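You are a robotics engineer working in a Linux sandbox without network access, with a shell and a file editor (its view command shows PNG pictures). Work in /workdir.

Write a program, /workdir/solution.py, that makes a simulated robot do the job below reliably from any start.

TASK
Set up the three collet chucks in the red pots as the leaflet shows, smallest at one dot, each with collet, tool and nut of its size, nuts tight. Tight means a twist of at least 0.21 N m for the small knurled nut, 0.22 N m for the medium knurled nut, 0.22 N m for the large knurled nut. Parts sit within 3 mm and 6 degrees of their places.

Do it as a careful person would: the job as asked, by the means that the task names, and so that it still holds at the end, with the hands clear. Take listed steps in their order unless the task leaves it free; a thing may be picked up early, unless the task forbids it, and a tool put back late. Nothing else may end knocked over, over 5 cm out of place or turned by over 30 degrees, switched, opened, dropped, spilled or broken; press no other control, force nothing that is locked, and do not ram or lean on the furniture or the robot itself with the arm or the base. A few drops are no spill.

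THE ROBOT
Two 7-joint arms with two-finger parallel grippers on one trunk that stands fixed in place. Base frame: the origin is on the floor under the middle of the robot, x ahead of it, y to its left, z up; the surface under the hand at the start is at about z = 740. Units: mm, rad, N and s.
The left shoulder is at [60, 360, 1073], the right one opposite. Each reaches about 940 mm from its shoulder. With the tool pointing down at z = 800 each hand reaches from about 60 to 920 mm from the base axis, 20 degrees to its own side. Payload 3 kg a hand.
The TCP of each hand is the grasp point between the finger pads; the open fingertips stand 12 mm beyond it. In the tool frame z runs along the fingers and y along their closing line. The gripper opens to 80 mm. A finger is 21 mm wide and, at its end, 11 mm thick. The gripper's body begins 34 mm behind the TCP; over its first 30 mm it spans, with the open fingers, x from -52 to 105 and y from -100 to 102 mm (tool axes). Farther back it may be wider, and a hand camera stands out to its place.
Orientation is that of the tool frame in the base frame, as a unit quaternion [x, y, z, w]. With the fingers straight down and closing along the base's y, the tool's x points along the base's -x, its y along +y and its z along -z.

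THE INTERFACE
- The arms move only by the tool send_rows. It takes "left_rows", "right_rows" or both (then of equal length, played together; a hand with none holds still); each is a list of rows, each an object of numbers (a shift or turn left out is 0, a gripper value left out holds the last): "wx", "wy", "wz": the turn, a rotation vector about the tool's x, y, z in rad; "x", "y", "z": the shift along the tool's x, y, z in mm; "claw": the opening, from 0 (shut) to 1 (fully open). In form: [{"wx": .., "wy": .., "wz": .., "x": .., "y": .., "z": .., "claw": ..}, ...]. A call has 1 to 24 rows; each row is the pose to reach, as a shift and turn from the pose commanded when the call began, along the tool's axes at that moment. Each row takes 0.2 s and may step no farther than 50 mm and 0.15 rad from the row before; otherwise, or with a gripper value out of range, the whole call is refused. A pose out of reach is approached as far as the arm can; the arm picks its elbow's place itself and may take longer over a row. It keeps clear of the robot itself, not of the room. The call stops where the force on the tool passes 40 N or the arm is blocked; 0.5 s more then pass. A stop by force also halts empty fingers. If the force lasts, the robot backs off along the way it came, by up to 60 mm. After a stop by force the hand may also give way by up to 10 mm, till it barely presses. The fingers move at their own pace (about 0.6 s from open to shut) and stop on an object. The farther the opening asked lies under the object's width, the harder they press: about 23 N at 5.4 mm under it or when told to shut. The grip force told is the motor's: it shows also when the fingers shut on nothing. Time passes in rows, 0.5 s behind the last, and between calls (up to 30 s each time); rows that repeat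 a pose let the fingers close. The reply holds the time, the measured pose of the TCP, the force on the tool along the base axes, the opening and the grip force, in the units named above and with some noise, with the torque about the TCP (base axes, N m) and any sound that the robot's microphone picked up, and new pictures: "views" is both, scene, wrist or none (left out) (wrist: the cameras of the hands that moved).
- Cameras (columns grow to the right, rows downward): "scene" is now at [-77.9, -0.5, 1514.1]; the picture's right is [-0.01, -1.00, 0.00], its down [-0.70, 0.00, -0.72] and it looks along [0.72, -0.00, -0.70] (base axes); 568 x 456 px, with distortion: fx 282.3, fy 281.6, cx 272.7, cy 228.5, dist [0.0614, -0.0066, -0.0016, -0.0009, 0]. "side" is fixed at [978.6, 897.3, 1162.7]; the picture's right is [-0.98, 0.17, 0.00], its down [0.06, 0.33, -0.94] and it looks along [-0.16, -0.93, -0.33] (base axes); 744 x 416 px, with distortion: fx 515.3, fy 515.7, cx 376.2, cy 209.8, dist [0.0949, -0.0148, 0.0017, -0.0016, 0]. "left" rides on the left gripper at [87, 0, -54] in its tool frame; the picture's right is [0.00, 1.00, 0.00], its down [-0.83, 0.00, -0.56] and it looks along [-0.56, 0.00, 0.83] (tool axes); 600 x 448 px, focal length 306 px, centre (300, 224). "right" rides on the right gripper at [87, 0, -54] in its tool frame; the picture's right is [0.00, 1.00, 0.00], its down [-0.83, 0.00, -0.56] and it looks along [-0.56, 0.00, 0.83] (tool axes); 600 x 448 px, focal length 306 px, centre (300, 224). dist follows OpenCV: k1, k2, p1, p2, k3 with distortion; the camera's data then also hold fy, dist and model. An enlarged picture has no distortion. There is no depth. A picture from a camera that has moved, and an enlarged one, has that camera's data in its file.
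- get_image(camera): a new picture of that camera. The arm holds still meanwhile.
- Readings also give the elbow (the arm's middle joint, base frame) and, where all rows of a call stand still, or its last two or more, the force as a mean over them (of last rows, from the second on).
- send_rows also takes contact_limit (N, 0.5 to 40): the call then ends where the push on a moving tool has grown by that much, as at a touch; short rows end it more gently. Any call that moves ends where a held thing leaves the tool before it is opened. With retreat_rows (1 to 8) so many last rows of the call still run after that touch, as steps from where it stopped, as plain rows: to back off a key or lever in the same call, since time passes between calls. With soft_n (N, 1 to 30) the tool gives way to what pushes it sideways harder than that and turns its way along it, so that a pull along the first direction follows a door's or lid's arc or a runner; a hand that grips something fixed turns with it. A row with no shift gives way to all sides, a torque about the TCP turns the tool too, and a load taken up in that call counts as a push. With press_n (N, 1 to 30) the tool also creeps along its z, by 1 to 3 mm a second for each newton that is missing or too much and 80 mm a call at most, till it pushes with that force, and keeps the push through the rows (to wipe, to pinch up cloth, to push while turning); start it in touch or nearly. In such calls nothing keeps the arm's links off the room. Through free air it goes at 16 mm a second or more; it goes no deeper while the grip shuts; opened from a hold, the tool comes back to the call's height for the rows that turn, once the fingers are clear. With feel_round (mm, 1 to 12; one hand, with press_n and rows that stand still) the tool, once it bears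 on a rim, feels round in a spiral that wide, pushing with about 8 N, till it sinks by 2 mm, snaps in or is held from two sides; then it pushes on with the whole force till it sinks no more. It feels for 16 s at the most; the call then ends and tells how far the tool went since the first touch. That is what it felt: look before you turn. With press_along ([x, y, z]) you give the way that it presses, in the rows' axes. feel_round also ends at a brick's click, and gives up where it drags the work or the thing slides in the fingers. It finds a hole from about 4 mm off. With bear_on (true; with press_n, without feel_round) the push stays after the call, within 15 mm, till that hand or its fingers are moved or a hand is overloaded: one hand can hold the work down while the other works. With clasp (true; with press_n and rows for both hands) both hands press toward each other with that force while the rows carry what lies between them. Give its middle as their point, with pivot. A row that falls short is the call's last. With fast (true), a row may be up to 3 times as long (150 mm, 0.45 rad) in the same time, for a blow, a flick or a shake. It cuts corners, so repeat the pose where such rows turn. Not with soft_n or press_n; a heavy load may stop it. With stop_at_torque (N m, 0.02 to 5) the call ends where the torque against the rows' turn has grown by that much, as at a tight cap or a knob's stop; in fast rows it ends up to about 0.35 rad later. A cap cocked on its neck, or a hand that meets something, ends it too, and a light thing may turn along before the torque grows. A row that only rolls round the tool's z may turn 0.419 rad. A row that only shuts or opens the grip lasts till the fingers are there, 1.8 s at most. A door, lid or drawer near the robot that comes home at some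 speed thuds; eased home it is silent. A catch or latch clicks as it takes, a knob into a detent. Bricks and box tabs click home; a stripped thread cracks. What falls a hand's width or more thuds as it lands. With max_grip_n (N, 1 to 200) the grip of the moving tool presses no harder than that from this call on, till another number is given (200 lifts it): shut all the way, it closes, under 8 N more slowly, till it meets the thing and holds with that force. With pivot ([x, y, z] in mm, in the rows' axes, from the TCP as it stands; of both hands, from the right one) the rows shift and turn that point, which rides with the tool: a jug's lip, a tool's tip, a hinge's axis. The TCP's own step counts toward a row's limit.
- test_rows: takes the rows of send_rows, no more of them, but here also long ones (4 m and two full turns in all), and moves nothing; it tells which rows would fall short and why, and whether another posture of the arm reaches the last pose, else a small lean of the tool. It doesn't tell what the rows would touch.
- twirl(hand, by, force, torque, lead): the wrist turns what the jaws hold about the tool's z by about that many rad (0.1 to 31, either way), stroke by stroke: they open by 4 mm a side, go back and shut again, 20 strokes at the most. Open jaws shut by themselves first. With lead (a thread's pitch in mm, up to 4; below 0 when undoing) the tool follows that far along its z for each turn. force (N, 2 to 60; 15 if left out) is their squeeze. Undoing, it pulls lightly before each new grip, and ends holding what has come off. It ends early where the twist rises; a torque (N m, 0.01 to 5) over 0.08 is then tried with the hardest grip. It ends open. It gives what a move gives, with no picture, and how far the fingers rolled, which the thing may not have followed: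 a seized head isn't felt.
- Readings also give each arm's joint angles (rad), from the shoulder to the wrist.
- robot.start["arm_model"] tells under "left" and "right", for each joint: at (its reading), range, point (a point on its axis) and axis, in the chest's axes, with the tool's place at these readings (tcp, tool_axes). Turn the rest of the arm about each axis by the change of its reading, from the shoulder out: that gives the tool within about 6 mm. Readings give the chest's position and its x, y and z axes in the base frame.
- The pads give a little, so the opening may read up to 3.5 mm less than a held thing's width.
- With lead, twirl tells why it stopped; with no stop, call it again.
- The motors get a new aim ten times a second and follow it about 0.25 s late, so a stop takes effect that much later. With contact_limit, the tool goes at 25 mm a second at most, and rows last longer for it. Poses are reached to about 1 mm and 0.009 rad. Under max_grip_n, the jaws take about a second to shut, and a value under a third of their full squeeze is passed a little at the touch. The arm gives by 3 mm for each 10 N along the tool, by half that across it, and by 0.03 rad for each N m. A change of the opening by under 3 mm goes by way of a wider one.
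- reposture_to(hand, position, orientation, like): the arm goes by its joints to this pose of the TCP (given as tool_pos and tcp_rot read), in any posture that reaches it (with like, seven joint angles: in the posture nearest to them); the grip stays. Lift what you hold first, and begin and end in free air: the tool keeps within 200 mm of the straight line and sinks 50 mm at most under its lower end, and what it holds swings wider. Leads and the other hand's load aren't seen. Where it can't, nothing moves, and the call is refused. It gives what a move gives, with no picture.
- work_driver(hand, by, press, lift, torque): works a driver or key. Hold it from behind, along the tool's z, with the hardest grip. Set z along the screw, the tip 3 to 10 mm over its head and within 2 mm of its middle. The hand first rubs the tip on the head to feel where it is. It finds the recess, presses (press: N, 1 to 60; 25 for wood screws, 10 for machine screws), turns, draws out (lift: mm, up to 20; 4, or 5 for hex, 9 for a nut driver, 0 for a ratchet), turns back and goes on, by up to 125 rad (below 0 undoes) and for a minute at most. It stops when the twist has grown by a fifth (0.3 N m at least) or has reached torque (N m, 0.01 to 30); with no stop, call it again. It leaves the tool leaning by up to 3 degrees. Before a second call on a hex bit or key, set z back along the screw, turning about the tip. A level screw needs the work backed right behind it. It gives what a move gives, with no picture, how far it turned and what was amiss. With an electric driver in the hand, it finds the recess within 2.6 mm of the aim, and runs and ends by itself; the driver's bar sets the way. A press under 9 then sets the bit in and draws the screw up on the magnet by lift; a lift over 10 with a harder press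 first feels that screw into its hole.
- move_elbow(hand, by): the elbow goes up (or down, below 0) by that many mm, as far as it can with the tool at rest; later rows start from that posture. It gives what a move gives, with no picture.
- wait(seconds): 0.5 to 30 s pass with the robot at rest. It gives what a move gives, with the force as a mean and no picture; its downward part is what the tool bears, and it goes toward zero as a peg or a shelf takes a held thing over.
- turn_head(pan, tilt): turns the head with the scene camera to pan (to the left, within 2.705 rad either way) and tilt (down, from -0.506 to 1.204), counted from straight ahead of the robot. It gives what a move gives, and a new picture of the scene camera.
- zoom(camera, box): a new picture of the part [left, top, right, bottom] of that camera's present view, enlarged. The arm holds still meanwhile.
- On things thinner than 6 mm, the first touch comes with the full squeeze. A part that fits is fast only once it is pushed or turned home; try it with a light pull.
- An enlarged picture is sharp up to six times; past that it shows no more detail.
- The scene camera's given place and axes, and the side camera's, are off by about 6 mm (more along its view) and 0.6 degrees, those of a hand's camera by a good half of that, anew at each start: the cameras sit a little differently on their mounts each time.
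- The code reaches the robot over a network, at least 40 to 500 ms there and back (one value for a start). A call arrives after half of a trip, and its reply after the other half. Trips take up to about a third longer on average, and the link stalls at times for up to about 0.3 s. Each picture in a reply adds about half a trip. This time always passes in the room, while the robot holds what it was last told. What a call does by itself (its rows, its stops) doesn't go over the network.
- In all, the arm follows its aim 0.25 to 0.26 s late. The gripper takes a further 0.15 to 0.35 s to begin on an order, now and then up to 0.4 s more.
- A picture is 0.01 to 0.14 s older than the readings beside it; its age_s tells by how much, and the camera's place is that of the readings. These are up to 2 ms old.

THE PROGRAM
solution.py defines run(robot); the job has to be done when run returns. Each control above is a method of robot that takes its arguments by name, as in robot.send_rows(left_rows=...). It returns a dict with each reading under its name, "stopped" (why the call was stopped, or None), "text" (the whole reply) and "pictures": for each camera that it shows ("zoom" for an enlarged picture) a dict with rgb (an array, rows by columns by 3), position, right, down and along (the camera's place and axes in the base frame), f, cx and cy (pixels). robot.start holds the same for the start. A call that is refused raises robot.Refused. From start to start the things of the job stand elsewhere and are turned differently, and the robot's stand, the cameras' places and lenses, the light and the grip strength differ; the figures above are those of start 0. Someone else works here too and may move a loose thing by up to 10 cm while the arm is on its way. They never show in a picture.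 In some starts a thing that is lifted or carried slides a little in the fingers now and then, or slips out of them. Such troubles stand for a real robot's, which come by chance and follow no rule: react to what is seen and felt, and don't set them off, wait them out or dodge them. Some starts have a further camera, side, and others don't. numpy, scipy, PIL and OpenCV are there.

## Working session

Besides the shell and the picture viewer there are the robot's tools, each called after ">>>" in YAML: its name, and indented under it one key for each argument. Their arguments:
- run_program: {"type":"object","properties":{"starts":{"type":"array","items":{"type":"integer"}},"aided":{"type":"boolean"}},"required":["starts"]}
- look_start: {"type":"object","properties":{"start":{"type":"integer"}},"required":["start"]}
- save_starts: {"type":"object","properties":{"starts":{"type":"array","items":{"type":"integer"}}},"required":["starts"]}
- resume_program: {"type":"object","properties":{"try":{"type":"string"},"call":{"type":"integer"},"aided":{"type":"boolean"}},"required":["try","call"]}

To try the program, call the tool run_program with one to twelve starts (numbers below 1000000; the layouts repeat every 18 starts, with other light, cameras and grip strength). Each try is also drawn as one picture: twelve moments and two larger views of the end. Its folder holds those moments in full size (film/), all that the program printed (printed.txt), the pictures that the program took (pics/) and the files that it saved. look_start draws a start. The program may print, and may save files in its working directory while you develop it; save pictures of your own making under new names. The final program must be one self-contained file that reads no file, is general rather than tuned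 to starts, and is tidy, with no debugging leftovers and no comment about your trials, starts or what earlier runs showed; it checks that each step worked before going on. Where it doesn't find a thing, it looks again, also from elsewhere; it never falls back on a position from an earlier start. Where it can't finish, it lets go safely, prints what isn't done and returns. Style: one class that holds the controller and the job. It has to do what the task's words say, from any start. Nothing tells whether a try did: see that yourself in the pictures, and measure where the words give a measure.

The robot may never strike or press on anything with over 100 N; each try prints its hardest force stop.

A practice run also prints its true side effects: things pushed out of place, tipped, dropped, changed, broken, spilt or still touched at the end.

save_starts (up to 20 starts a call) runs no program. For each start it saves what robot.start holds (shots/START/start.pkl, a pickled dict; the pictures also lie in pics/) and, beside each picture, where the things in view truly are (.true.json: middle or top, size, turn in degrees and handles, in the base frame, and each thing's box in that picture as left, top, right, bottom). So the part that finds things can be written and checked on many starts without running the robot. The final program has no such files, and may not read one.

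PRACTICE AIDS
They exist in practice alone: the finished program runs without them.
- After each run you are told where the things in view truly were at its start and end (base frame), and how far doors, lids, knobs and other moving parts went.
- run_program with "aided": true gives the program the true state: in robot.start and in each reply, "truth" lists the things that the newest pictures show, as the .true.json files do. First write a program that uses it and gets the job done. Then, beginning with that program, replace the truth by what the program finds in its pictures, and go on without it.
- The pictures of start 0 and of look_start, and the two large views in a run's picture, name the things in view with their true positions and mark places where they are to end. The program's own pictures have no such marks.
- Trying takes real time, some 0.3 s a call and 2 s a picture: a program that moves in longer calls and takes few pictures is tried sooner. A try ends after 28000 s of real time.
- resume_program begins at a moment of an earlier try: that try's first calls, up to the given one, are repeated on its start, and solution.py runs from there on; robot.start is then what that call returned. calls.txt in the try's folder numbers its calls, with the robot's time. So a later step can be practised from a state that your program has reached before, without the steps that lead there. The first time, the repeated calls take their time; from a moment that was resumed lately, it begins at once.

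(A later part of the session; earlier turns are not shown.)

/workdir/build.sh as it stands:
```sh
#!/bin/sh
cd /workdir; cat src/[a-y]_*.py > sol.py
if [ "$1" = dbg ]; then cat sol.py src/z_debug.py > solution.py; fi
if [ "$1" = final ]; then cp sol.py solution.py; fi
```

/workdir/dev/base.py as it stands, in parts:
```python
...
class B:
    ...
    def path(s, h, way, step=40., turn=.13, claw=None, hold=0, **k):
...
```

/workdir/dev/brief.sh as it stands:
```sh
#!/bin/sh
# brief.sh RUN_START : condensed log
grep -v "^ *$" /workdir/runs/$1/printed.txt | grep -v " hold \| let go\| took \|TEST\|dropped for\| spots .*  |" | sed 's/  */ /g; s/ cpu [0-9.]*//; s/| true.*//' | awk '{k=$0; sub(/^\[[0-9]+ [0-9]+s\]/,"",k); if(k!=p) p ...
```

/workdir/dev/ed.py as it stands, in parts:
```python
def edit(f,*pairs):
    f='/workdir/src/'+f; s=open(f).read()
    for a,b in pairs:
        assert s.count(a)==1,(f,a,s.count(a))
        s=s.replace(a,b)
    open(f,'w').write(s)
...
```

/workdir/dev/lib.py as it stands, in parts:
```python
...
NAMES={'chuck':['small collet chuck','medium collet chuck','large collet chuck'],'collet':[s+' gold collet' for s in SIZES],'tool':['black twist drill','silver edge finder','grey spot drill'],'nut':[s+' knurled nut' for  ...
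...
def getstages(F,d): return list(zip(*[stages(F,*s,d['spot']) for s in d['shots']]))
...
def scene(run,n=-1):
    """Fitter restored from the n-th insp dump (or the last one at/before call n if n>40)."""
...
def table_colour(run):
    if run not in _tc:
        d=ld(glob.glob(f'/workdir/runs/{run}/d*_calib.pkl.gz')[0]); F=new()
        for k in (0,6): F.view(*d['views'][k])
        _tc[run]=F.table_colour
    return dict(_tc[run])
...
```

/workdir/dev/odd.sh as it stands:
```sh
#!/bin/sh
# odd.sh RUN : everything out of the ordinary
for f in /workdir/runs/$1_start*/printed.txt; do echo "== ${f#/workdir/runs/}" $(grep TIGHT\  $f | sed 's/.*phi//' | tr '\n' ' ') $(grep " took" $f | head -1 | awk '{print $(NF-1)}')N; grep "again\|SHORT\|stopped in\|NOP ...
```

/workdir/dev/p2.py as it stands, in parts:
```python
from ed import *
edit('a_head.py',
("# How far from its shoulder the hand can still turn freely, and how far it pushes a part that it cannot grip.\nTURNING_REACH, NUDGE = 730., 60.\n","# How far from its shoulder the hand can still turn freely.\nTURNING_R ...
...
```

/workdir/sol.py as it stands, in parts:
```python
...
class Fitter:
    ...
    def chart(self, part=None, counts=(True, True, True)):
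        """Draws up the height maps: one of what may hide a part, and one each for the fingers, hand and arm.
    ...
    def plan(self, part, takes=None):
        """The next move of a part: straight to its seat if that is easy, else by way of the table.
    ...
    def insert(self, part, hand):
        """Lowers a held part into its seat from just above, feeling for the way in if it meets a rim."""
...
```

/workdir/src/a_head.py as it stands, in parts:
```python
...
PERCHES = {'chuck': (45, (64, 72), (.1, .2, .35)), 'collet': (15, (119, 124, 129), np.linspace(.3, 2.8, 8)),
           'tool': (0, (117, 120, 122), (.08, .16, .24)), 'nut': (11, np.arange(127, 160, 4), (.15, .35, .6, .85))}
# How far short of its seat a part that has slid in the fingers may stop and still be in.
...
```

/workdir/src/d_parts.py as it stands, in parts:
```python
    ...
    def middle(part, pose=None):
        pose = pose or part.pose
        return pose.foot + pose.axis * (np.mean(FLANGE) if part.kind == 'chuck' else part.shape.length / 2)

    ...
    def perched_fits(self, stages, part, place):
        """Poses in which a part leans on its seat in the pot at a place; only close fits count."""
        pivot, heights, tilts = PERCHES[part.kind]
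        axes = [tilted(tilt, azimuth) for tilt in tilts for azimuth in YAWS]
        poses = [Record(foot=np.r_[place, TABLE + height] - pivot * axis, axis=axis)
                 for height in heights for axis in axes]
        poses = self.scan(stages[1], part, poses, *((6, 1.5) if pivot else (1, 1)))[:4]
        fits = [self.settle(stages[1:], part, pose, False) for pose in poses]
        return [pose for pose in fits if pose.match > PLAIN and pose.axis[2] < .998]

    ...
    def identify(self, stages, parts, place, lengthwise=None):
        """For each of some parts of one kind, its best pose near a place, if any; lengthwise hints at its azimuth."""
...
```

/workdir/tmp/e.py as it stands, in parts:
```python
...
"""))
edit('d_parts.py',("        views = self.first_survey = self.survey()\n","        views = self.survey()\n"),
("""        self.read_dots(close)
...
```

>>> run_program:
  starts: [35,36,37,39]
  aided: true

```text
start 35: the program ran to its end; ended at 2344 s after 1389 calls; force stops 0; side effects: none; picture: runs/043_start35/film.png
truly, at the start (base frame, mm): small collet chuck middle [359.0, 119.0, 791.0], turned -119.0 degrees; small gold collet middle [558.0, -230.0, 754.0], turned -54.0 degrees; black twist drill middle [610.0, -286.0, 778.0], turned -90.0 degrees; medium collet chuck middle [634.0, 183.0, 762.0], turned 137.0 degrees; medium gold collet middle [444.0, -312.0, 756.0], turned -11.0 degrees; silver edge finder middle [610.0, -174.0, 780.0], turned -50.0 degrees; large collet chuck middle [363.0, 416.0, 762.0], turned -173.0 degrees; large gold collet middle [350.0, -27.0, 757.0], turned -157.0 degrees; grey spot drill middle [610.0, -230.0, 781.0], turned -10.0 degrees; small knurled nut middle [420.0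, -416.0, 751.0], turned 1.0 degrees; medium knurled nut middle [432.0, -141.0, 751.0], turned 168.0 degrees; large knurled nut middle [376.0, -235.0, 751.0], turned -66.0 degrees; leaflet middle [773.0, -42.0, 873.0], turned -79.0 degrees
truly, at the end (base frame, mm): small collet chuck middle [520.0, 140.0, 805.0], turned -90.0 degrees; small gold collet middle [521.0, 140.0, 852.0], turned 111.0 degrees; black twist drill middle [521.0, 140.0, 871.0], turned -86.0 degrees; medium collet chuck middle [520.0, 50.0, 805.0], turned -90.0 degrees; medium gold collet middle [520.0, 50.0, 850.0], turned -86.0 degrees; silver edge finder middle [520.0, 50.0, 869.0], turned -61.0 degrees; large collet chuck middle [519.0, -40.0, 805.0], turned 90.0 degrees; large gold collet middle [519.0, -40.0, 849.0], turned -158.0 degrees; grey spot drill middle [519.0, -40.0, 868.0], turned -4.0 degrees; small knurled nut middle [463.0, -79.0, 754.0], turned 116.0 degrees; medium knurled nut middle [520.0, 50.0, 859.0], turned 147.0 degrees; large knurled nut middle [519.0, -40.0, 859.0], turned -89.0 degrees
rue 0.02 [116.0, 147.0, -88.0]
[1374 2324s]   stroke 0.33 True -0.01 [116.0, 147.0, -89.0]
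[1375 2326s]   wring 0.33 4 strokes
[1386 2336s]  = large nut [519. -40. 859.] t0 m0.43 E[ 0.3  0.3 -0.4] tt0
The large nut took a twist of 0.33 N m.
[1386 2336s] TIGHT large nut phi 19.0
[1386 2336s] FAILED small nut [463.0, -79.0, 754.0] 90
All three chucks are set up.
                                                                                                                                                                                                                                                                                                                                                                                                                                                                                                                                                                                                                                                                                                                                                                                                                                                                                                                                                                                                                                                                                                                                                                                                                                                                                                                                                                                                                                                                                                                                                                                                                                                                                                                                                                                                                                                                                                                                                                                                                                                                                                                                                                                    
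END 410 MB 1389 2343.8 ++++++++++++

start 36: the program ran to its end; ended at 2395 s after 1152 calls; force stops 0; side effects: none; picture: runs/043_start36/film.png
truly, at the start (base frame, mm): small collet chuck middle [740.0, -300.0, 800.0], turned 115.0 degrees; small gold collet middle [798.0, 188.0, 754.0], turned -131.0 degrees; black twist drill middle [640.0, 286.0, 778.0], turned 90.0 degrees; medium collet chuck middle [552.0, -154.0, 791.0], turned -34.0 degrees; medium gold collet middle [591.0, 242.0, 756.0], turned 40.0 degrees; silver edge finder middle [640.0, 174.0, 780.0], turned 130.0 degrees; large collet chuck middle [825.0, -300.0, 800.0], turned 130.0 degrees; large gold collet middle [616.0, 99.0, 757.0], turned -123.0 degrees; grey spot drill middle [640.0, 230.0, 781.0], turned 170.0 degrees; small knurled nut middle [837.0, 355.0, 751.0], turned -103.0 degrees; medium knurled nut middle [857.0, 189.0, 751.0], turned -148.0 degrees; large knurled nut middle [852.0, 270.0, 751.0], turned 125.0 degrees; leaflet middle [368.0, -147.0, 873.0], turned 96.0 degrees
truly, at the end (base frame, mm): small collet chuck middle [730.0, -140.0, 805.0], turned 91.0 degrees; small gold collet middle [730.0, -140.0, 852.0], turned 154.0 degrees; black twist drill middle [730.0, -140.0, 871.0], turned 144.0 degrees; medium collet chuck middle [729.0, -50.0, 805.0], turned 90.0 degrees; medium gold collet middle [730.0, -50.0, 850.0], turned 160.0 degrees; silver edge finder middle [730.0, -50.0, 869.0], turned 141.0 degrees; large collet chuck middle [730.0, 40.0, 805.0], turned 90.0 degrees; large gold collet middle [730.0, 40.0, 849.0], turned -122.0 degrees; grey spot drill middle [730.0, 40.0, 868.0], turned 36.0 degrees; small knurled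 nut middle [730.0, -140.0, 859.0], turned -2.0 degrees; medium knurled nut middle [729.0, -50.0, 859.0], turned 54.0 degrees; large knurled nut middle [730.0, 40.0, 859.0], turned 49.0 degrees
33 True -0.01 [-2.0, 54.0, 49.0]
[1132 2361s]   stroke 0.33 True -0.07 [-2.0, 54.0, 49.0]
[1136 2367s]   stroke 0.33 True 0.03 [-2.0, 54.0, 49.0]
[1137 2369s]   wring 0.33 4 strokes
[1149 2386s]  = large nut [730.  40. 860.] t1 m0.43 E[-0.4 -0.1  0.5] tt0
The large nut took a twist of 0.33 N m.
[1149 2386s] TIGHT large nut phi 16.0
All three chucks are set up.
                                                                                                                                                                                                                                                                                                                                                                                                                                                                                                                                                                                                                                                                                                                                                                                                                                                                                                                                                                                                                                                                                                                                                                                                                                                                                                                                                                                                                                                                                                                                                                                                                                                                                                                                                                                                                                                                                                                   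                                                                                                                                                                                                                                                                 
END 407 MB 1152 2394.8 ++++++++++++

start 37: the program ran to its end; ended at 1684 s after 855 calls; force stops 0; side effects: none; picture: runs/043_start37/film.png
truly, at the start (base frame, mm): small collet chuck middle [598.0, 212.0, 791.0], turned -50.0 degrees; small gold collet middle [591.0, -215.0, 754.0], turned -178.0 degrees; black twist drill middle [760.0, -286.0, 778.0], turned -90.0 degrees; medium collet chuck middle [790.0, 105.0, 791.0], turned -112.0 degrees; medium gold collet middle [790.0, -407.0, 756.0], turned -130.0 degrees; silver edge finder middle [760.0, -174.0, 780.0], turned -50.0 degrees; large collet chuck middle [518.0, 15.0, 791.0], turned 88.0 degrees; large gold collet middle [511.0, -97.0, 757.0], turned 169.0 degrees; grey spot drill middle [760.0, -230.0, 781.0], turned -10.0 degrees; small knurled nut middle [540.0, -313.0, 751.0], turned 72.0 degrees; medium knurled nut middle [505.0, -152.0, 751.0], turned -60.0 degrees; large knurled nut middle [530.0, -231.0, 751.0], turned -63.0 degrees
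truly, at the end (base frame, mm): small collet chuck middle [670.0, 140.0, 805.0], turned -90.0 degrees; small gold collet middle [670.0, 140.0, 852.0], turned 88.0 degrees; black twist drill middle [670.0, 140.0, 871.0], turned -151.0 degrees; medium collet chuck middle [669.0, 50.0, 805.0], turned 90.0 degrees; medium gold collet middle [669.0, 50.0, 850.0], turned -130.0 degrees; silver edge finder middle [669.0, 50.0, 869.0], turned -52.0 degrees; large collet chuck middle [669.0, -40.0, 805.0], turned 90.0 degrees; large gold collet middle [670.0, -40.0, 849.0], turned 172.0 degrees; grey spot drill middle [670.0, -40.0, 868.0], turned -7.0 degrees; small knurled nut middle [670.0, 140.0, 859.0], turned -112.0 degrees; medium knurled nut middle [669.0, 50.0, 859.0], turned -76.0 degrees; large knurled nut middle [669.0, -40.0, 859.0], turned -78.0 degrees
 -0.03 [-112.0, -76.0, -77.0]
[837 1657s]   stroke 0.33 True -0.03 [-112.0, -76.0, -77.0]
[841 1662s]   stroke 0.33 True -0.02 [-112.0, -76.0, -78.0]
[842 1664s]   wring 0.33 4 strokes
[853 1677s]  = large nut [669. -40. 859.] t1 m0.43 E[ 0.5 -0.1 -0.1] tt0
The large nut took a twist of 0.33 N m.
[853 1677s] TIGHT large nut phi 16.0
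All three chucks are set up.
                                                                                                                                                                                                                                                                                                                                                                                                                                                                                                                                                                                                                                                                                                                                                                                                                                                                                                                                                                                                                                                                                                                                                                                                                                                                                                                                                                                                                                                                                                                                                                                                                                                                                                                                                                                                                                                                                                                                                                                                                                                                                                                                                                                    
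END 407 MB 855 1683.8 ++++++++++++

start 39: the program ran to its end; ended at 3118 s after 1485 calls; force stops 0; side effects: none; picture: runs/043_start39/film.png
truly, at the start (base frame, mm): small collet chuck middle [749.0, 29.0, 791.0], turned -92.0 degrees; small gold collet middle [632.0, -239.0, 754.0], turned -29.0 degrees; black twist drill middle [710.0, -336.0, 778.0], turned -90.0 degrees; medium collet chuck middle [801.0, 163.0, 791.0], turned 19.0 degrees; medium gold collet middle [658.0, -335.0, 756.0], turned -157.0 degrees; silver edge finder middle [710.0, -224.0, 780.0], turned -50.0 degrees; large collet chuck middle [576.0, 151.0, 791.0], turned 87.0 degrees; large gold collet middle [719.0, -142.0, 757.0], turned 166.0 degrees; grey spot drill middle [710.0, -280.0, 781.0], turned -10.0 degrees; small knurled nut middle [518.0, -388.0, 751.0], turned -79.0 degrees; medium knurled nut middle [485.0, -61.0, 751.0], turned 178.0 degrees; large knurled nut middle [532.0, -313.0, 751.0], turned -70.0 degrees
truly, at the end (base frame, mm): small collet chuck middle [620.0, 90.0, 805.0], turned 89.0 degrees; small gold collet middle [620.0, 90.0, 852.0], turned -29.0 degrees; black twist drill middle [620.0, 90.0, 871.0], turned -89.0 degrees; medium collet chuck middle [620.0, 0.0, 805.0], turned 90.0 degrees; medium gold collet middle [619.0, 0.0, 850.0], turned -143.0 degrees; silver edge finder middle [619.0, 0.0, 869.0], turned -25.0 degrees; large collet chuck middle [620.0, -90.0, 805.0], turned 90.0 degrees; large gold collet middle [620.0, -90.0, 849.0], turned -180.0 degrees; grey spot drill middle [620.0, -90.0, 868.0], turned 167.0 degrees; small knurled nut middle [622.0, 43.0, 761.0], turned -78.0 degrees; medium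 knurled nut middle [620.0, 0.0, 859.0], turned 164.0 degrees; large knurled nut middle [620.0, -90.0, 859.0], turned -88.0 degrees
43. 761.] t0 m0.34 E[ 0.3 -0.1  0.2] tt0
[1469 3034s] NOPLAN small nut
no way was found to grip the small nut; trying again
[1480 3077s]  = small nut [622.  42. 761.] t0 m0.33 E[ 0.  -0.5  0.2] tt0
[1480 3077s] NOPLAN small nut
no way was found to grip the small nut; trying again
[1481 3109s] FAILED small nut [622.0, 43.0, 761.0] 0
All three chucks are set up.
                                                                                                                                                                                                                                                                                                                                                                                                                                                                                                                                                                                                                                                                                                                                                                                                                                                                                                                                                                                                                                                                                                                                                                                                                                                                                                                                                                                                                                                                                                                                                                                                                                                                                                                                                                                                                                                                                                                                                                                 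                                                                                                                                                                                                   
END 406 MB 1485 3118.2 ++++++++++++
```

```bash
cd /workdir; for s in 35 36 37 39; do echo == $s; sh dev/brief.sh 043_start$s 150 | awk '/PERCH/{if(p)print p" -> NONE"; p=$0; n=$4" "$5; next} p&&index($0,"= "n){sub(/^\[[0-9]+ [0-9]+s\]/,""); print p" ->"$0; p=""} END{if(p)print p" -> NONE"}' | sed 's/PERCH //' | grep -v "\] 0 -> = .* tt0" | cut -c1-150; done; sh dev/odd.sh 043 130| grep -v "dropped for\|SHORT\|NOPLAN" | uniq -c | head -50;  sh dev/brief.sh 043_start35 150 | awk '/PERCH small nut/{f=1} f' | grep -v "stroke\|medium\|large" | head -30
```

```text
== 35
[684 999s] small nut [-4.6 1.5 0. ] [514.0, 143.0, 894.0] 53 -> = small nut [514. 143. 894.] t53 m0.42 E[-0.3 -0.4 -0.3] tt53
[724 1065s] small nut [-2. 5.5 0. ] [516.0, 149.0, 895.0] 65 -> NONE
== 36
[593 1001s] small nut [-4.6 4.3 0. ] [691.0, -115.0, 764.0] 90 -> = small nut [ 691. -115. 764.] t90 m0.38 E[ 0.4 0.1 -0.1] tt90
[835 1612s] medium nut [-1.6 6.1 0. ] [487.0, 14.0, 751.0] 180 -> = medium nut [487. 14. 751.] t180 m0.34 E[ 0. -0.2 0.2] tt180
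[980 1874s] medium nut [-4.5 -2.9 0. ] [730.0, -50.0, 894.0] 36 -> = medium nut [730. -50. 895.] t37 m0.43 E[-0.2 -0.2 1. ] tt36
== 37
[584 858s] small nut [ 4.5 -3.1 0. ] [674.0, 137.0, 892.0] 46 -> = small nut [674. 138. 893.] t47 m0.48 E[-0.3 0.6 0.8] tt46
== 39
[466 747s] medium tool [-0.6 1.6 0. ] [848.0, -354.0, 745.0] 90 -> = medium tool [ 848. -355. 745.] t90 m0.65 E[ 0.5 -0.8 0.5] tt90
[609 1009s] large tool [ 0.3 -0.7 0. ] [603.0, -203.0, 758.0] 90 -> = large tool [ 603. -203. 758.] t90 m0.52 E[-0.2 0.4 0.2] tt90
[971 1715s] medium nut [ 2. -6.1 0. ] [685.0, 53.0, 751.0] 180 -> = medium nut [685. 52. 751.] t180 m0.35 E[ 0.4 -0.7 0.2] tt180
[1111 1972s] medium nut [-0.3 -6.1 0. ] [512.0, -49.0, 751.0] 180 -> = medium nut [512. -49. 751.] t180 m0.42 E[ 0.4 -0.2 0.2] tt180
      1 == 043_start35/printed.txt 14.0 19.0 40.2N
      1 [286 444s] REPLAN large chuck left (0, 45, None) [348.1 447.6 864.6 -1.17 -0.59 0. ] [519.28 -42.07 848.3 -1.83 0.79 0. ] 48 48 co
      1 [1386 2336s] FAILED small nut [463.0, -79.0, 754.0] 90
      1 == 043_start36/printed.txt 25.0 13.0 16.0 35.9N
      1 == 043_start37/printed.txt 23.0 15.0 16.0 28.8N
      1 == 043_start39/printed.txt 15.0 19.0 42.7N
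      1 [901 1497s] NUDGE small nut right [562.84 46.72 768.06 3.22 1.03 0.02] [36.01 -5.27 0. ] False 0 cost 12.3 cpu 27.7
     14 no way was found to grip the small nut; trying again
      1 [1481 3109s] FAILED small nut [622.0, 43.0, 761.0] 0
[684 999s] PERCH small nut [-4.6 1.5 0. ] [514.0, 143.0, 894.0] 53
[695 1018s] insp nut [ 419. -416. 751.]
[695 1018s] spots nut (520,140)0 
[707 1037s] insp nut [520. 140. 865.] 0:0.42/46
[707 1037s] = small nut [514. 143. 894.] t53 m0.42 E[-0.3 -0.4 -0.3] tt53
[708 1037s] PLAN small nut right (0, -5, None) [504.06 147.4 902.17 2.68 0.84 -0. ] [520.58 140.03 878.44 2.62 -0.09 -0. ] 44 44 cost 2.5
[724 1065s] PERCH small nut [-2. 5.5 0. ] [516.0, 149.0, 895.0] 65
[735 1080s] insp nut [514. 143. 894.]
[735 1080s] spots nut (520,140)0 
[746 1095s] insp nut [520. 140. 865.]
[800 1183s] spots nut (520,140)0 (520,50)0 (520,-40)0 
[812 1203s] insp nut [520. 140. 865.]
[823 1221s] insp nut [520. 50. 865.]
[833 1239s] insp nut [520. -40. 865.]
[833 1239s] spots nut (520,140)0 
[844 1258s] insp nut [520. 140. 865.]
[901 1349s] spots nut (520,140)0 (520,50)0 (520,-40)0 
[912 1367s] insp nut [520. 140. 865.]
[923 1385s] insp nut [520. 50. 865.]
[933 1402s] insp nut [520. -40. 865.]
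[933 1402s] spots nut (520,140)0 
[944 1423s] insp nut [520. 140. 865.]
[1000 1516s] spots nut (520,140)0 (520,50)0 (520,-40)0 
[1012 1535s] insp nut [520. 140. 865.]
[1023 1550s] insp nut [520. 50. 865.]
[1034 1566s] insp nut [520. -40. 865.]
[1034 1566s] spots nut (520,140)0 
[1044 1581s] insp nut [520. 140. 865.]
[1045 1590s] SHORT left [ 404.17 357.06 1064.04 -0.3 0.16 0. ] [ 0.43 4.14 -1.34 -0. -0. -0. ] [-0.272, -0.553, 0.267, 2.59, 0.093, 1.236, -0.394]
[1099 1666s] spots nut (520,140)0 (520,50)0 (520,-40)0 
```

```bash
cd /workdir; sh dev/brief.sh 043_start39 170 | awk '/PERCH small nut/{f=1} f' | grep -v "stroke\|medium\|large\|spots\|insp" | head -14; grep "^90[0-9] \|^91[0-2] " runs/043_start39/log.txt | sed 's/  */ /g' | cut -c1-150
```

```text
[811 1342s] PERCH small nut [-1. -6.3 0. ] [609.0, 43.0, 761.0] 0
[900 1497s] = small nut [609. 43. 761.] t0 m0.37 E[0.1 0. 0.2] tt0
[900 1497s] NOPLAN small nut
[901 1497s] NUDGE small nut right [562.84 46.72 768.06 3.22 1.03 0.02] [36.01 -5.27 0. ] False 0 cost 12.3
[921 1562s] = small nut [622. 43. 761.] t0 m0.29 E[ 0. -0.3 0.2] tt0
[921 1562s] NOPLAN small nut
no way was found to grip the small nut; trying again
[932 1605s] = small nut [622. 42. 761.] t0 m0.34 E[-0.1 -0.6 0.2] tt0
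[932 1605s] NOPLAN small nut
no way was found to grip the small nut; trying again
[943 1647s] = small nut [622. 43. 761.] t0 m0.33 E[ 0.2 -0.5 0.2] tt0
[943 1647s] NOPLAN small nut
no way was found to grip the small nut; trying again
[954 1689s] = small nut [622. 43. 761.] t0 m0.36 E[ 0.2 -0.5 0.2] tt0
902 1533 send_rows right 20 [561.9 47.6 834.2 3.23 1.03 0.02] [0.3, 0.0, 0.1] 80.0 0.0 [0.909, 0.583, -0.155, 2.021, -2.058, 0.613, -0.527] [219.1, -1
903 1534 send_rows right 1 [564. 46. 808.3 3.23 1.04 0.02] [0.6, 0.7, -0.5] 80.0 0.2 [0.904, 0.648, -0.148, 1.991, -2.094, 0.639, -0.475] [226.6, -168
906 1538 send_rows right 1 [562.3 46.9 808. 3.22 1.03 0.02] [-0.1, 0.2, -0.7] 0.1 33.0 [0.904, 0.646, -0.147, 1.993, -2.077, 0.637, -0.485] [226.8, -1
907 1540 send_rows right 8 6 [562.4 46.2 770.5 3.23 1.04 0.02] [-0.6, 0.7, 0.4] 0.1 33.5 [0.901, 0.737, -0.134, 1.95, -2.133, 0.67, -0.412] [240.4, -1
908 1541 send_rows right 1 4 [562.4 46.9 767.7 3.22 1.03 0.02] [0.9, -0.4, -0.1] 0.1 33.4 [0.897, 0.744, -0.131, 1.943, -2.115, 0.665, -0.422] [238.9,
909 1544 send_rows right 10 6 [589.2 42.9 769.5 3.22 1.03 0.02] [-1.1, -0.6, -0.2] 0.1 33.1 [0.862, 0.773, -0.141, 1.88, -2.129, 0.625, -0.443] [250.7
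910 1546 send_rows right 3 [589.4 43.5 812.4 3.22 1.03 0.02] [-0.2, 0.3, -0.2] 0.1 33.5 [0.864, 0.67, -0.152, 1.93, -2.087, 0.595, -0.515] [235.7, -17
912 1550 send_rows right 14 [704.6 -3.9 916.3 2.62 -0. 0. ] [0.4, -0.9, 0.5] 79.9 0.0 [0.325, 0.77, 0.248, 1.347, -0.195, 1.052, -2.018] [316.2, -250.
```

```bash
cd /workdir; export OMP_NUM_THREADS=1 OPENBLAS_NUM_THREADS=1; python3 - <<'E'
import sys; sys.path.insert(0,'dev')
from ed import *
edit('a_head.py',("(.15, .35, .6, .85))}","(.15, .35, .6, .85, 1.1))}"))
edit('d_parts.py',("*((6, 1.5) if pivot else (1, 1)))[:4]","*((9, 1.5) if pivot else (1, 1)))[:4]"))
E
./build.sh; cat > dev/t2.py <<'E'
from lib import *
C=[('043_start35',n,('nut',0)) for n in (735,746,812,844,912,944)]+[('042_start31',878,('nut',1)),('042_start32',811,('nut',0)),('042_start34',1040,('nut',1)),('041_start28',514,('collet',2)),('042_start33',336,('collet',0)),('043_start35',823,('nut',1)),('043_start35',833,('nut',2)),('043_start35',923,('nut',1)),('043_start35',933,('nut',2)),('042_start31',673,('nut',1)),('042_start31',662,('nut',0))]
for run,n,key in C:
    F,d=scene(run,n); F.table_colour=table_colour(run); part=F.parts[key]; F.chart(part); S=getstages(F,d)
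    t=time.time(); p,=F.identify(S,[part],d["spot"][:2])
    T=d['truth'][NAMES[key[0]][key[1]]]
    if not p: print(run,n,None,T['centre']); continue
    part.pose=p; p.slots=None; dt=time.time()-t; m=F.plan(part)
    print(run,n,F.middle(part,p),np.degrees(np.arccos(p.axis[2])).round(),round(p.match,2),round(p.merit),T['centre'],T['tilt'],round(dt,1),m and (m.key,round(m.cost,1)))
E
timeout 500 python3 dev/t2.py
```

```text
043_start35 735 [516.08 149.45 894.98] 66.0 0.41 40 [516.0, 149.0, 895.0] 65 2.0 (('left', 0, 30, None), np.float64(3.9))
043_start35 746 [515.79 149.58 894.81] 65.0 0.37 33 [516.0, 149.0, 895.0] 65 1.9 (('right', 0, -25, None), np.float64(3.7))
043_start35 812 [515.86 149.63 894.93] 65.0 0.49 41 [516.0, 149.0, 895.0] 65 1.9 (('right', 0, -25, None), np.float64(3.8))
043_start35 844 [515.74 149.59 895.2 ] 65.0 0.41 26 [516.0, 149.0, 895.0] 65 1.9 (('right', 0, -25, None), np.float64(3.6))
043_start35 912 [515.65 149.47 895.24] 65.0 0.41 31 [516.0, 149.0, 895.0] 65 1.9 (('right', 0, -25, None), np.float64(3.8))
043_start35 944 [515.84 149.69 895.01] 64.0 0.45 39 [516.0, 149.0, 895.0] 65 2.0 (('right', 0, -25, None), np.float64(3.5))
042_start31 878 [674.03  99.42 891.51] 48.0 0.38 48 [674.0, 99.0, 891.0] 48 2.2 (('left', 0, -25, None), np.float64(3.7))
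042_start32 811 [565.55  37.45 892.27] 48.0 0.42 41 [566.0, 37.0, 892.0] 48 1.9 (('right', 0, 45, None), np.float64(1.9))
042_start34 1040 [623.96  49.5  891.5 ] 48.0 0.43 51 [624.0, 50.0, 891.0] 49 2.2 (('left', 0, -25, None), np.float64(2.6))
041_start28 514 [623.06  12.84 864.78] 53.0 0.48 56 [623.0, 13.0, 864.0] 53 1.0 (('left', 0, -5, None), np.float64(2.3))
042_start33 336 [623.2  243.44 863.34] 58.0 0.47 35 [623.0, 244.0, 863.0] 59 0.9 (('left', 0, 0, None), np.float64(2.6))
043_start35 823 None [432.0, -141.0, 751.0]
043_start35 833 None [376.0, -235.0, 751.0]
043_start35 923 None [432.0, -141.0, 751.0]
043_start35 933 None [376.0, -235.0, 751.0]
042_start31 673 None [555.0, -55.0, 751.0]
042_start31 662 None [600.0, -305.0, 751.0]
```

```bash
cd /workdir; cp -r src tmp/src_044; ./build.sh final; python3 dev/lint.py; awk 'length>120{print FILENAME": "FNR}' solution.py; python3 -m py_compile solution.py; grep -n "#" solution.py | cut -c1-170; grep -n -i "truth\|open(\|pickle\|debug\|trial\|start [0-9]" solution.py; grep -n "^class\|^def \|^import\|^from" solution.py | cut -c1-60 | tr '\n' ';'; md5sum solution.py
```

```text
unused local read_dots view
unused local find_fixtures view
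UNDEFINED follow gap
UNDEFINED follow step
unread field None
1853 lines
21:# The height map and the colour votes share this grid over the work area.
24:# Fixtures.
33:# Parts, by size.
39:# The least and most green that each part shows where the table has TABLE_COLOUR.
43:# The twist that shows a nut has met its seat, one just over what makes it tight, and the one aimed for.
45:# How far above its seat a part may be let go, and how deep it goes in from the first possible touch.
49:# The heights above its seat at which a part in a pot is looked for.
51:# How a part that fell on its seat may lean there: a point on its axis, the heights of that point, and the tilts.
54:# How far short of its seat a part that has slid in the fingers may stop and still be in.
58:# The share of an outline that must lie on edges for a part to count as seen, and as plainly standing.
60:# The least length of outline that must do so, less a fifth of all in view.
63:# The robot.
76:# How far from its shoulder the hand can still turn freely, and how far it gets to the table at all.
78:# Room to keep beside and under the fingers, the hand's body and the arm.
82:# How the hand may be rolled round a lying part and skewed across it, to fit between other things.
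209:# A fit that finds nothing to work on in its pictures ends a step just as trouble does.
243:    # ---------------------------------------------------------------- pictures and outlines
386:    # ---------------------------------------------------------------- calibration and fixtures
602:    # ---------------------------------------------------------------- finding parts
1033:    # ---------------------------------------------------------------- moving
1175:    # ---------------------------------------------------------------- room for the arm
1261:    # ---------------------------------------------------------------- choosing grasps
1416:                # The pads must meet the part where its sides are steep, or they squeeze it out.
1509:    # ---------------------------------------------------------------- handling
8:import itertools;9:from types import SimpleNamespace as Record;11:import cv2;12:import numpy as np;13:from scipy.optimize import least_squares, linear_sum_assi;14:from scipy.spatial.transform import Rotation;89:def unit(v):;93:def wrap(angle, period=2 * np.pi):;97:def turn(vector):;101:def heading(azimuth):;105:def tilted(tilt, azimuth):;110:def attitude(angles):;115:def angles_of(axes):;120:def solid(skin, hollow, circles, faint=()):;147:def box(x, y, z, step):;154:def ball(radius, count):;159:def placed(points, pose):;165:def shape_of(kind, size):;192:def grips_of(kind, size):;205:class Trouble(Exception):;213:class Fitter:;1852:def run(robot):;de44b62b62fdb07ef656542d9fe83948  solution.py
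```

>>> run_program:
  starts: [126,127,128,129,130,131,132,133,134]

```text
start 126: the program ran to its end; ended at 1663 s after 834 calls; force stops 0; side effects: none; picture: runs/044_start126/film.png
truly, at the start (base frame, mm): small collet chuck middle [740.0, -300.0, 800.0], turned 115.0 degrees; small gold collet middle [798.0, 188.0, 754.0], turned -131.0 degrees; black twist drill middle [640.0, 286.0, 778.0], turned 90.0 degrees; medium collet chuck middle [552.0, -154.0, 791.0], turned -34.0 degrees; medium gold collet middle [591.0, 242.0, 756.0], turned 40.0 degrees; silver edge finder middle [640.0, 174.0, 780.0], turned 130.0 degrees; large collet chuck middle [825.0, -300.0, 800.0], turned 130.0 degrees; large gold collet middle [616.0, 99.0, 757.0], turned -123.0 degrees; grey spot drill middle [640.0, 230.0, 781.0], turned 170.0 degrees; small knurled nut middle [837.0, 355.0, 751.0], turned -103.0 degrees; medium knurled nut middle [857.0, 189.0, 751.0], turned -148.0 degrees; large knurled nut middle [852.0, 270.0, 751.0], turned 125.0 degrees; leaflet middle [368.0, -147.0, 873.0], turned 96.0 degrees
truly, at the end (base frame, mm): small collet chuck middle [730.0, -140.0, 805.0], turned 89.0 degrees; small gold collet middle [730.0, -140.0, 852.0], turned 152.0 degrees; black twist drill middle [730.0, -140.0, 871.0], turned 149.0 degrees; medium collet chuck middle [730.0, -50.0, 805.0], turned 89.0 degrees; medium gold collet middle [730.0, -50.0, 850.0], turned -155.0 degrees; silver edge finder middle [730.0, -50.0, 869.0], turned 129.0 degrees; large collet chuck middle [730.0, 40.0, 805.0], turned 91.0 degrees; large gold collet middle [729.0, 40.0, 849.0], turned -122.0 degrees; grey spot drill middle [729.0,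 40.0, 868.0], turned 37.0 degrees; small knurled nut middle [730.0, -140.0, 859.0], turned -140.0 degrees; medium knurled nut middle [730.0, -50.0, 859.0], turned 162.0 degrees; large knurled nut middle [730.0, 40.0, 859.0], turned 51.0 degrees
The small nut is as tight as the fingers can turn it; they slip before its twist can be read.
The medium nut took a twist of 0.23 N m.
The large nut took a twist of 0.33 N m.
All three chucks are set up.

start 127: the program ran to its end; ended at 1734 s after 892 calls; force stops 0; side effects: none; picture: runs/044_start127/film.png
truly, at the start (base frame, mm): small collet chuck middle [598.0, 212.0, 791.0], turned -50.0 degrees; small gold collet middle [591.0, -215.0, 754.0], turned -178.0 degrees; black twist drill middle [760.0, -286.0, 778.0], turned -90.0 degrees; medium collet chuck middle [790.0, 105.0, 791.0], turned -112.0 degrees; medium gold collet middle [790.0, -407.0, 756.0], turned -130.0 degrees; silver edge finder middle [760.0, -174.0, 780.0], turned -50.0 degrees; large collet chuck middle [518.0, 15.0, 791.0], turned 88.0 degrees; large gold collet middle [511.0, -97.0, 757.0], turned 169.0 degrees; grey spot drill middle [760.0, -230.0, 781.0], turned -10.0 degrees; small knurled nut middle [540.0, -313.0, 751.0], turned 72.0 degrees; medium knurled nut middle [505.0, -152.0, 751.0], turned -60.0 degrees; large knurled nut middle [530.0, -231.0, 751.0], turned -63.0 degrees
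truly, at the end (base frame, mm): small collet chuck middle [671.0, 140.0, 805.0], turned -90.0 degrees; small gold collet middle [670.0, 140.0, 852.0], turned 43.0 degrees; black twist drill middle [670.0, 140.0, 871.0], turned -134.0 degrees; medium collet chuck middle [670.0, 50.0, 805.0], turned 91.0 degrees; medium gold collet middle [670.0, 50.0, 850.0], turned -127.0 degrees; silver edge finder middle [670.0, 49.0, 869.0], turned -47.0 degrees; large collet chuck middle [670.0, -40.0, 805.0], turned 90.0 degrees; large gold collet middle [669.0, -40.0, 849.0], turned 141.0 degrees; grey spot drill middle [670.0, -40.0, 868.0], turned -9.0 degrees; small knurled nut middle [671.0, 140.0, 859.0], turned -56.0 degrees; medium knurled nut middle [670.0, 50.0, 859.0], turned -79.0 degrees; large knurled nut middle [670.0, -40.0, 859.0], turned -78.0 degrees
the left hand did not get through: stopped in row 7 (left hand): the held thing left the tool; the commanded pose is now the measured one; trying again
The small nut took a twist of 0.23 N m.
The medium nut took a twist of 0.23 N m.
The large nut took a twist of 0.33 N m.
All three chucks are set up.

start 128: the program ran to its end; ended at 1469 s after 772 calls; force stops 0; side effects: none; picture: runs/044_start128/film.png
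truly, at the start (base frame, mm): small collet chuck middle [678.0, 59.0, 791.0], turned -129.0 degrees; small gold collet middle [680.0, -213.0, 754.0], turned -170.0 degrees; black twist drill middle [710.0, -386.0, 778.0], turned -90.0 degrees; medium collet chuck middle [797.0, -6.0, 791.0], turned 160.0 degrees; medium gold collet middle [559.0, -421.0, 756.0], turned -137.0 degrees; silver edge finder middle [710.0, -274.0, 780.0], turned -50.0 degrees; large collet chuck middle [480.0, 98.0, 791.0], turned -58.0 degrees; large gold collet middle [503.0, -123.0, 757.0], turned 98.0 degrees; grey spot drill middle [710.0, -330.0, 781.0], turned -10.0 degrees; small knurled nut middle [444.0, -410.0, 751.0], turned 76.0 degrees; medium knurled nut middle [508.0, -192.0, 751.0], turned -56.0 degrees; large knurled nut middle [467.0, -327.0, 751.0], turned -162.0 degrees
truly, at the end (base frame, mm): small collet chuck middle [620.0, 40.0, 805.0], turned -90.0 degrees; small gold collet middle [620.0, 40.0, 852.0], turned -175.0 degrees; black twist drill middle [620.0, 40.0, 871.0], turned -89.0 degrees; medium collet chuck middle [620.0, -50.0, 805.0], turned 91.0 degrees; medium gold collet middle [620.0, -50.0, 850.0], turned -138.0 degrees; silver edge finder middle [620.0, -50.0, 869.0], turned -48.0 degrees; large collet chuck middle [620.0, -140.0, 805.0], turned -90.0 degrees; large gold collet middle [619.0, -140.0, 849.0], turned 98.0 degrees; grey spot drill middle [619.0, -140.0, 868.0], turned -8.0 degrees; small knurled nut middle [620.0, 40.0, 859.0], turned 5.0 degrees; medium knurled nut middle [620.0, -50.0, 859.0], turned -85.0 degrees; large knurled nut middle [620.0, -140.0, 859.0], turned -179.0 degrees
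The small nut took a twist of 0.23 N m.
The medium nut took a twist of 0.33 N m.
The large nut took a twist of 0.33 N m.
All three chucks are set up.

start 129: the program ran to its end; ended at 1485 s after 786 calls; force stops 0; side effects: none; picture: runs/044_start129/film.png
truly, at the start (base frame, mm): small collet chuck middle [749.0, 29.0, 791.0], turned -92.0 degrees; small gold collet middle [632.0, -239.0, 754.0], turned -29.0 degrees; black twist drill middle [710.0, -336.0, 778.0], turned -90.0 degrees; medium collet chuck middle [801.0, 163.0, 791.0], turned 19.0 degrees; medium gold collet middle [658.0, -335.0, 756.0], turned -157.0 degrees; silver edge finder middle [710.0, -224.0, 780.0], turned -50.0 degrees; large collet chuck middle [576.0, 151.0, 791.0], turned 87.0 degrees; large gold collet middle [719.0, -142.0, 757.0], turned 166.0 degrees; grey spot drill middle [710.0, -280.0, 781.0], turned -10.0 degrees; small knurled nut middle [518.0, -388.0, 751.0], turned -79.0 degrees; medium knurled nut middle [485.0, -61.0, 751.0], turned 178.0 degrees; large knurled nut middle [532.0, -313.0, 751.0], turned -70.0 degrees
truly, at the end (base frame, mm): small collet chuck middle [620.0, 90.0, 805.0], turned 89.0 degrees; small gold collet middle [620.0, 90.0, 852.0], turned -34.0 degrees; black twist drill middle [620.0, 90.0, 871.0], turned -94.0 degrees; medium collet chuck middle [620.0, 0.0, 805.0], turned 90.0 degrees; medium gold collet middle [620.0, 0.0, 850.0], turned -142.0 degrees; silver edge finder middle [620.0, 0.0, 869.0], turned -51.0 degrees; large collet chuck middle [620.0, -90.0, 805.0], turned 90.0 degrees; large gold collet middle [620.0, -90.0, 849.0], turned -179.0 degrees; grey spot drill middle [620.0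, -90.0, 868.0], turned -9.0 degrees; small knurled nut middle [620.0, 90.0, 859.0], turned -145.0 degrees; medium knurled nut middle [620.0, 0.0, 859.0], turned 156.0 degrees; large knurled nut middle [620.0, -90.0, 859.0], turned -86.0 degrees
The small nut took a twist of 0.23 N m.
The medium nut took a twist of 0.23 N m.
The large nut took a twist of 0.33 N m.
All three chucks are set up.

start 130: the program ran to its end; ended at 1496 s after 860 calls; force stops 0; side effects: none; picture: runs/044_start130/film.png
truly, at the start (base frame, mm): small collet chuck middle [629.0, 294.0, 791.0], turned 173.0 degrees; small gold collet middle [701.0, -322.0, 754.0], turned 36.0 degrees; black twist drill middle [660.0, -386.0, 778.0], turned -90.0 degrees; medium collet chuck middle [656.0, 139.0, 791.0], turned 143.0 degrees; medium gold collet middle [584.0, -379.0, 756.0], turned -18.0 degrees; silver edge finder middle [660.0, -274.0, 780.0], turned -50.0 degrees; large collet chuck middle [402.0, 81.0, 791.0], turned -126.0 degrees; large gold collet middle [662.0, -169.0, 757.0], turned -19.0 degrees; grey spot drill middle [660.0, -330.0, 781.0], turned -10.0 degrees; small knurled nut middle [487.0, -450.0, 751.0], turned -173.0 degrees; medium knurled nut middle [412.0, -208.0, 751.0], turned -145.0 degrees; large knurled nut middle [431.0, -352.0, 751.0], turned -159.0 degrees; leaflet middle [815.0, -53.0, 873.0], turned -89.0 degrees
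truly, at the end (base frame, mm): small collet chuck middle [570.0, 40.0, 805.0], turned 89.0 degrees; small gold collet middle [570.0, 40.0, 852.0], turned 52.0 degrees; black twist drill middle [570.0, 40.0, 871.0], turned -94.0 degrees; medium collet chuck middle [570.0, -50.0, 805.0], turned 90.0 degrees; medium gold collet middle [570.0, -50.0, 850.0], turned -18.0 degrees; silver edge finder middle [570.0, -50.0, 869.0], turned -50.0 degrees; large collet chuck middle [570.0, -140.0, 805.0], turned -90.0 degrees; large gold collet middle [570.0, -140.0, 849.0], turned -17.0 degrees; grey spot drill middle [571.0, -140.0, 868.0], turned -12.0 degrees; small knurled nut middle [570.0, 40.0, 859.0], turned -173.0 degrees; medium knurled nut middle [570.0, -50.0, 859.0], turned -162.0 degrees; large knurled nut middle [570.0, -140.0, 859.0], turned 154.0 degrees
The small nut took a twist of 0.33 N m.
The medium nut took a twist of 0.33 N m.
the large nut may have been moved; trying again
The large nut took a twist of 0.33 N m.
All three chucks are set up.

start 131: the program ran to its end; ended at 1545 s after 872 calls; force stops 0; side effects: none; picture: runs/044_start131/film.png
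truly, at the start (base frame, mm): small collet chuck middle [644.0, 408.0, 762.0], turned -60.0 degrees; small gold collet middle [654.0, -143.0, 754.0], turned -162.0 degrees; black twist drill middle [710.0, -286.0, 778.0], turned -90.0 degrees; medium collet chuck middle [767.0, 297.0, 791.0], turned -70.0 degrees; medium gold collet middle [638.0, -275.0, 756.0], turned -34.0 degrees; silver edge finder middle [710.0, -174.0, 780.0], turned -50.0 degrees; large collet chuck middle [525.0, 300.0, 800.0], turned -50.0 degrees; large gold collet middle [484.0, -133.0, 757.0], turned 73.0 degrees; grey spot drill middle [710.0, -230.0, 781.0], turned -10.0 degrees; small knurled nut middle [508.0, -352.0, 751.0], turned -6.0 degrees; medium knurled nut middle [450.0, -47.0, 751.0], turned 28.0 degrees; large knurled nut middle [511.0, -270.0, 751.0], turned -101.0 degrees; leaflet middle [895.0, -2.0, 873.0], turned -91.0 degrees
truly, at the end (base frame, mm): small collet chuck middle [620.0, 140.0, 805.0], turned -89.0 degrees; small gold collet middle [620.0, 140.0, 852.0], turned -166.0 degrees; black twist drill middle [620.0, 140.0, 871.0], turned -151.0 degrees; medium collet chuck middle [619.0, 50.0, 805.0], turned -90.0 degrees; medium gold collet middle [620.0, 50.0, 850.0], turned -35.0 degrees; silver edge finder middle [619.0, 50.0, 869.0], turned -47.0 degrees; large collet chuck middle [620.0, -40.0, 805.0], turned -90.0 degrees; large gold collet middle [620.0, -40.0, 849.0], turned 73.0 degrees; grey spot drill middle [620.0, -40.0, 868.0], turned -9.0 degrees; small knurled nut middle [620.0, 140.0, 859.0], turned 145.0 degrees; medium knurled nut middle [619.0, 50.0, 859.0], turned 13.0 degrees; large knurled nut middle [620.0, -40.0, 859.0],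 turned -134.0 degrees
the small collet may have been moved; trying again
The small nut took a twist of 0.33 N m.
The medium nut took a twist of 0.33 N m.
The large nut took a twist of 0.33 N m.
All three chucks are set up.

start 132: the program ran to its end; ended at 1528 s after 852 calls; force stops 0; side effects: none; picture: runs/044_start132/film.png
truly, at the start (base frame, mm): small collet chuck middle [418.0, 124.0, 791.0], turned -47.0 degrees; small gold collet middle [513.0, -270.0, 754.0], turned -56.0 degrees; black twist drill middle [660.0, -336.0, 778.0], turned -90.0 degrees; medium collet chuck middle [633.0, 150.0, 761.0], turned -94.0 degrees; medium gold collet middle [607.0, -314.0, 756.0], turned 162.0 degrees; silver edge finder middle [660.0, -224.0, 780.0], turned -50.0 degrees; large collet chuck middle [459.0, 51.0, 791.0], turned -168.0 degrees; large gold collet middle [460.0, -252.0, 757.0], turned 174.0 degrees; grey spot drill middle [660.0, -280.0, 781.0], turned -10.0 degrees; small knurled nut middle [601.0, -487.0, 751.0], turned 151.0 degrees; medium knurled nut middle [465.0, -116.0, 751.0], turned 36.0 degrees; large knurled nut middle [467.0, -328.0, 751.0], turned -173.0 degrees; leaflet middle [842.0, 44.0, 873.0], turned -101.0 degrees
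truly, at the end (base frame, mm): small collet chuck middle [570.0, 90.0, 805.0], turned -89.0 degrees; small gold collet middle [570.0, 90.0, 852.0], turned -59.0 degrees; black twist drill middle [570.0, 90.0, 871.0], turned -90.0 degrees; medium collet chuck middle [570.0, 0.0, 805.0], turned -89.0 degrees; medium gold collet middle [570.0, 0.0, 850.0], turned 163.0 degrees; silver edge finder middle [570.0, 0.0, 869.0], turned -50.0 degrees; large collet chuck middle [570.0, -90.0, 805.0], turned -91.0 degrees; large gold collet middle [570.0, -90.0, 849.0], turned 171.0 degrees; grey spot drill middle [570.0, -90.0, 868.0], turned -12.0 degrees; small knurled nut middle [570.0, 90.0, 859.0], turned 145.0 degrees; medium knurled nut middle [570.0, 0.0, 859.0], turned 28.0 degrees; large knurled nut middle [570.0, -90.0, 859.0], turned 153.0 degrees
the right hand did not get through: stopped in row 2 (right hand): the held thing left the tool; the commanded pose is now the measured one; trying again
The small nut took a twist of 0.23 N m.
The medium nut took a twist of 0.33 N m.
The large nut took a twist of 0.33 N m.
All three chucks are set up.

start 133: the program ran to its end; ended at 1598 s after 834 calls; force stops 0; side effects: none; picture: runs/044_start133/film.png
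truly, at the start (base frame, mm): small collet chuck middle [727.0, 75.0, 791.0], turned 81.0 degrees; small gold collet middle [660.0, -206.0, 754.0], turned 129.0 degrees; black twist drill middle [710.0, -336.0, 778.0], turned -90.0 degrees; medium collet chuck middle [748.0, 148.0, 791.0], turned -158.0 degrees; medium gold collet middle [678.0, -427.0, 756.0], turned -88.0 degrees; silver edge finder middle [710.0, -224.0, 780.0], turned -50.0 degrees; large collet chuck middle [488.0, 109.0, 762.0], turned -108.0 degrees; large gold collet middle [600.0, -224.0, 762.0], turned -90.0 degrees; grey spot drill middle [710.0, -280.0, 781.0], turned -10.0 degrees; small knurled nut middle [525.0, -235.0, 751.0], turned 174.0 degrees; medium knurled nut middle [498.0, -152.0, 751.0], turned 123.0 degrees; large knurled nut middle [519.0, -325.0, 751.0], turned 87.0 degrees
truly, at the end (base frame, mm): small collet chuck middle [621.0, 90.0, 805.0], turned 89.0 degrees; small gold collet middle [621.0, 90.0, 852.0], turned 126.0 degrees; black twist drill middle [620.0, 90.0, 871.0], turned -91.0 degrees; medium collet chuck middle [620.0, 0.0, 805.0], turned 90.0 degrees; medium gold collet middle [620.0, 0.0, 850.0], turned -90.0 degrees; silver edge finder middle [620.0, 0.0, 869.0], turned -52.0 degrees; large collet chuck middle [620.0, -90.0, 805.0], turned -91.0 degrees; large gold collet middle [621.0, -90.0, 849.0], turned -91.0 degrees; grey spot drill middle [621.0, -90.0, 868.0], turned -10.0 degrees; small knurled nut middle [621.0, 90.0, 859.0], turned 76.0 degrees; medium knurled nut middle [620.0, 0.0, 859.0], turned 117.0 degrees; large knurled nut middle [620.0, -90.0, 859.0], turned 70.0 degrees
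The small nut is as tight as the fingers can turn it; they slip before its twist can be read.
The medium nut took a twist of 0.23 N m.
The large nut took a twist of 0.33 N m.
All three chucks are set up.

start 134: the program ran to its end; ended at 2321 s after 1327 calls; force stops 0; side effects: none; picture: runs/044_start134/film.png
truly, at the start (base frame, mm): small collet chuck middle [519.0, 305.0, 791.0], turned -154.0 degrees; small gold collet middle [486.0, -34.0, 754.0], turned -167.0 degrees; black twist drill middle [660.0, -186.0, 778.0], turned -90.0 degrees; medium collet chuck middle [667.0, 193.0, 791.0], turned -56.0 degrees; medium gold collet middle [545.0, -282.0, 756.0], turned 139.0 degrees; silver edge finder middle [660.0, -74.0, 780.0], turned -50.0 degrees; large collet chuck middle [418.0, 233.0, 791.0], turned 94.0 degrees; large gold collet middle [570.0, -17.0, 752.0], turned -15.0 degrees; grey spot drill middle [660.0, -130.0, 781.0], turned -10.0 degrees; small knurled nut middle [428.0, -228.0, 751.0], turned 161.0 degrees; medium knurled nut middle [430.0, -22.0, 751.0], turned -114.0 degrees; large knurled nut middle [448.0, -93.0, 751.0], turned -153.0 degrees; leaflet middle [874.0, 66.0, 873.0], turned -101.0 degrees
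truly, at the end (base frame, mm): small collet chuck middle [570.0, 240.0, 805.0], turned 89.0 degrees; small gold collet middle [570.0, 240.0, 852.0], turned -170.0 degrees; black twist drill middle [570.0, 240.0, 871.0], turned -148.0 degrees; medium collet chuck middle [570.0, 150.0, 805.0], turned -90.0 degrees; medium gold collet middle [570.0, 150.0, 850.0], turned 142.0 degrees; silver edge finder middle [569.0, 150.0, 869.0], turned -41.0 degrees; large collet chuck middle [570.0, 60.0, 805.0], turned 90.0 degrees; large gold collet middle [569.0, 60.0, 849.0], turned 95.0 degrees; grey spot drill middle [570.0, 60.0, 868.0], turned -8.0 degrees; small knurled nut middle [570.0, 240.0, 859.0], turned 138.0 degrees; medium knurled nut middle [570.0, 150.0, 859.0], turned -130.0 degrees; large knurled nut middle [570.0, 60.0, 859.0], turned -169.0 degrees
the left hand did not get through: stopped in row 9 (left hand): the held thing left the tool; the commanded pose is now the measured one; trying again
the left hand did not get through: stopped in row 9 (left hand): the held thing left the tool; the commanded pose is now the measured one; trying again
the large chuck may have been moved; trying again
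the right hand did not get through: stopped in row 9 (right hand): the held thing left the tool; the commanded pose is now the measured one; trying again
The small nut took a twist of 0.23 N m.
The medium nut took a twist of 0.33 N m.
The large nut took a twist of 0.33 N m.
All three chucks are set up.
```

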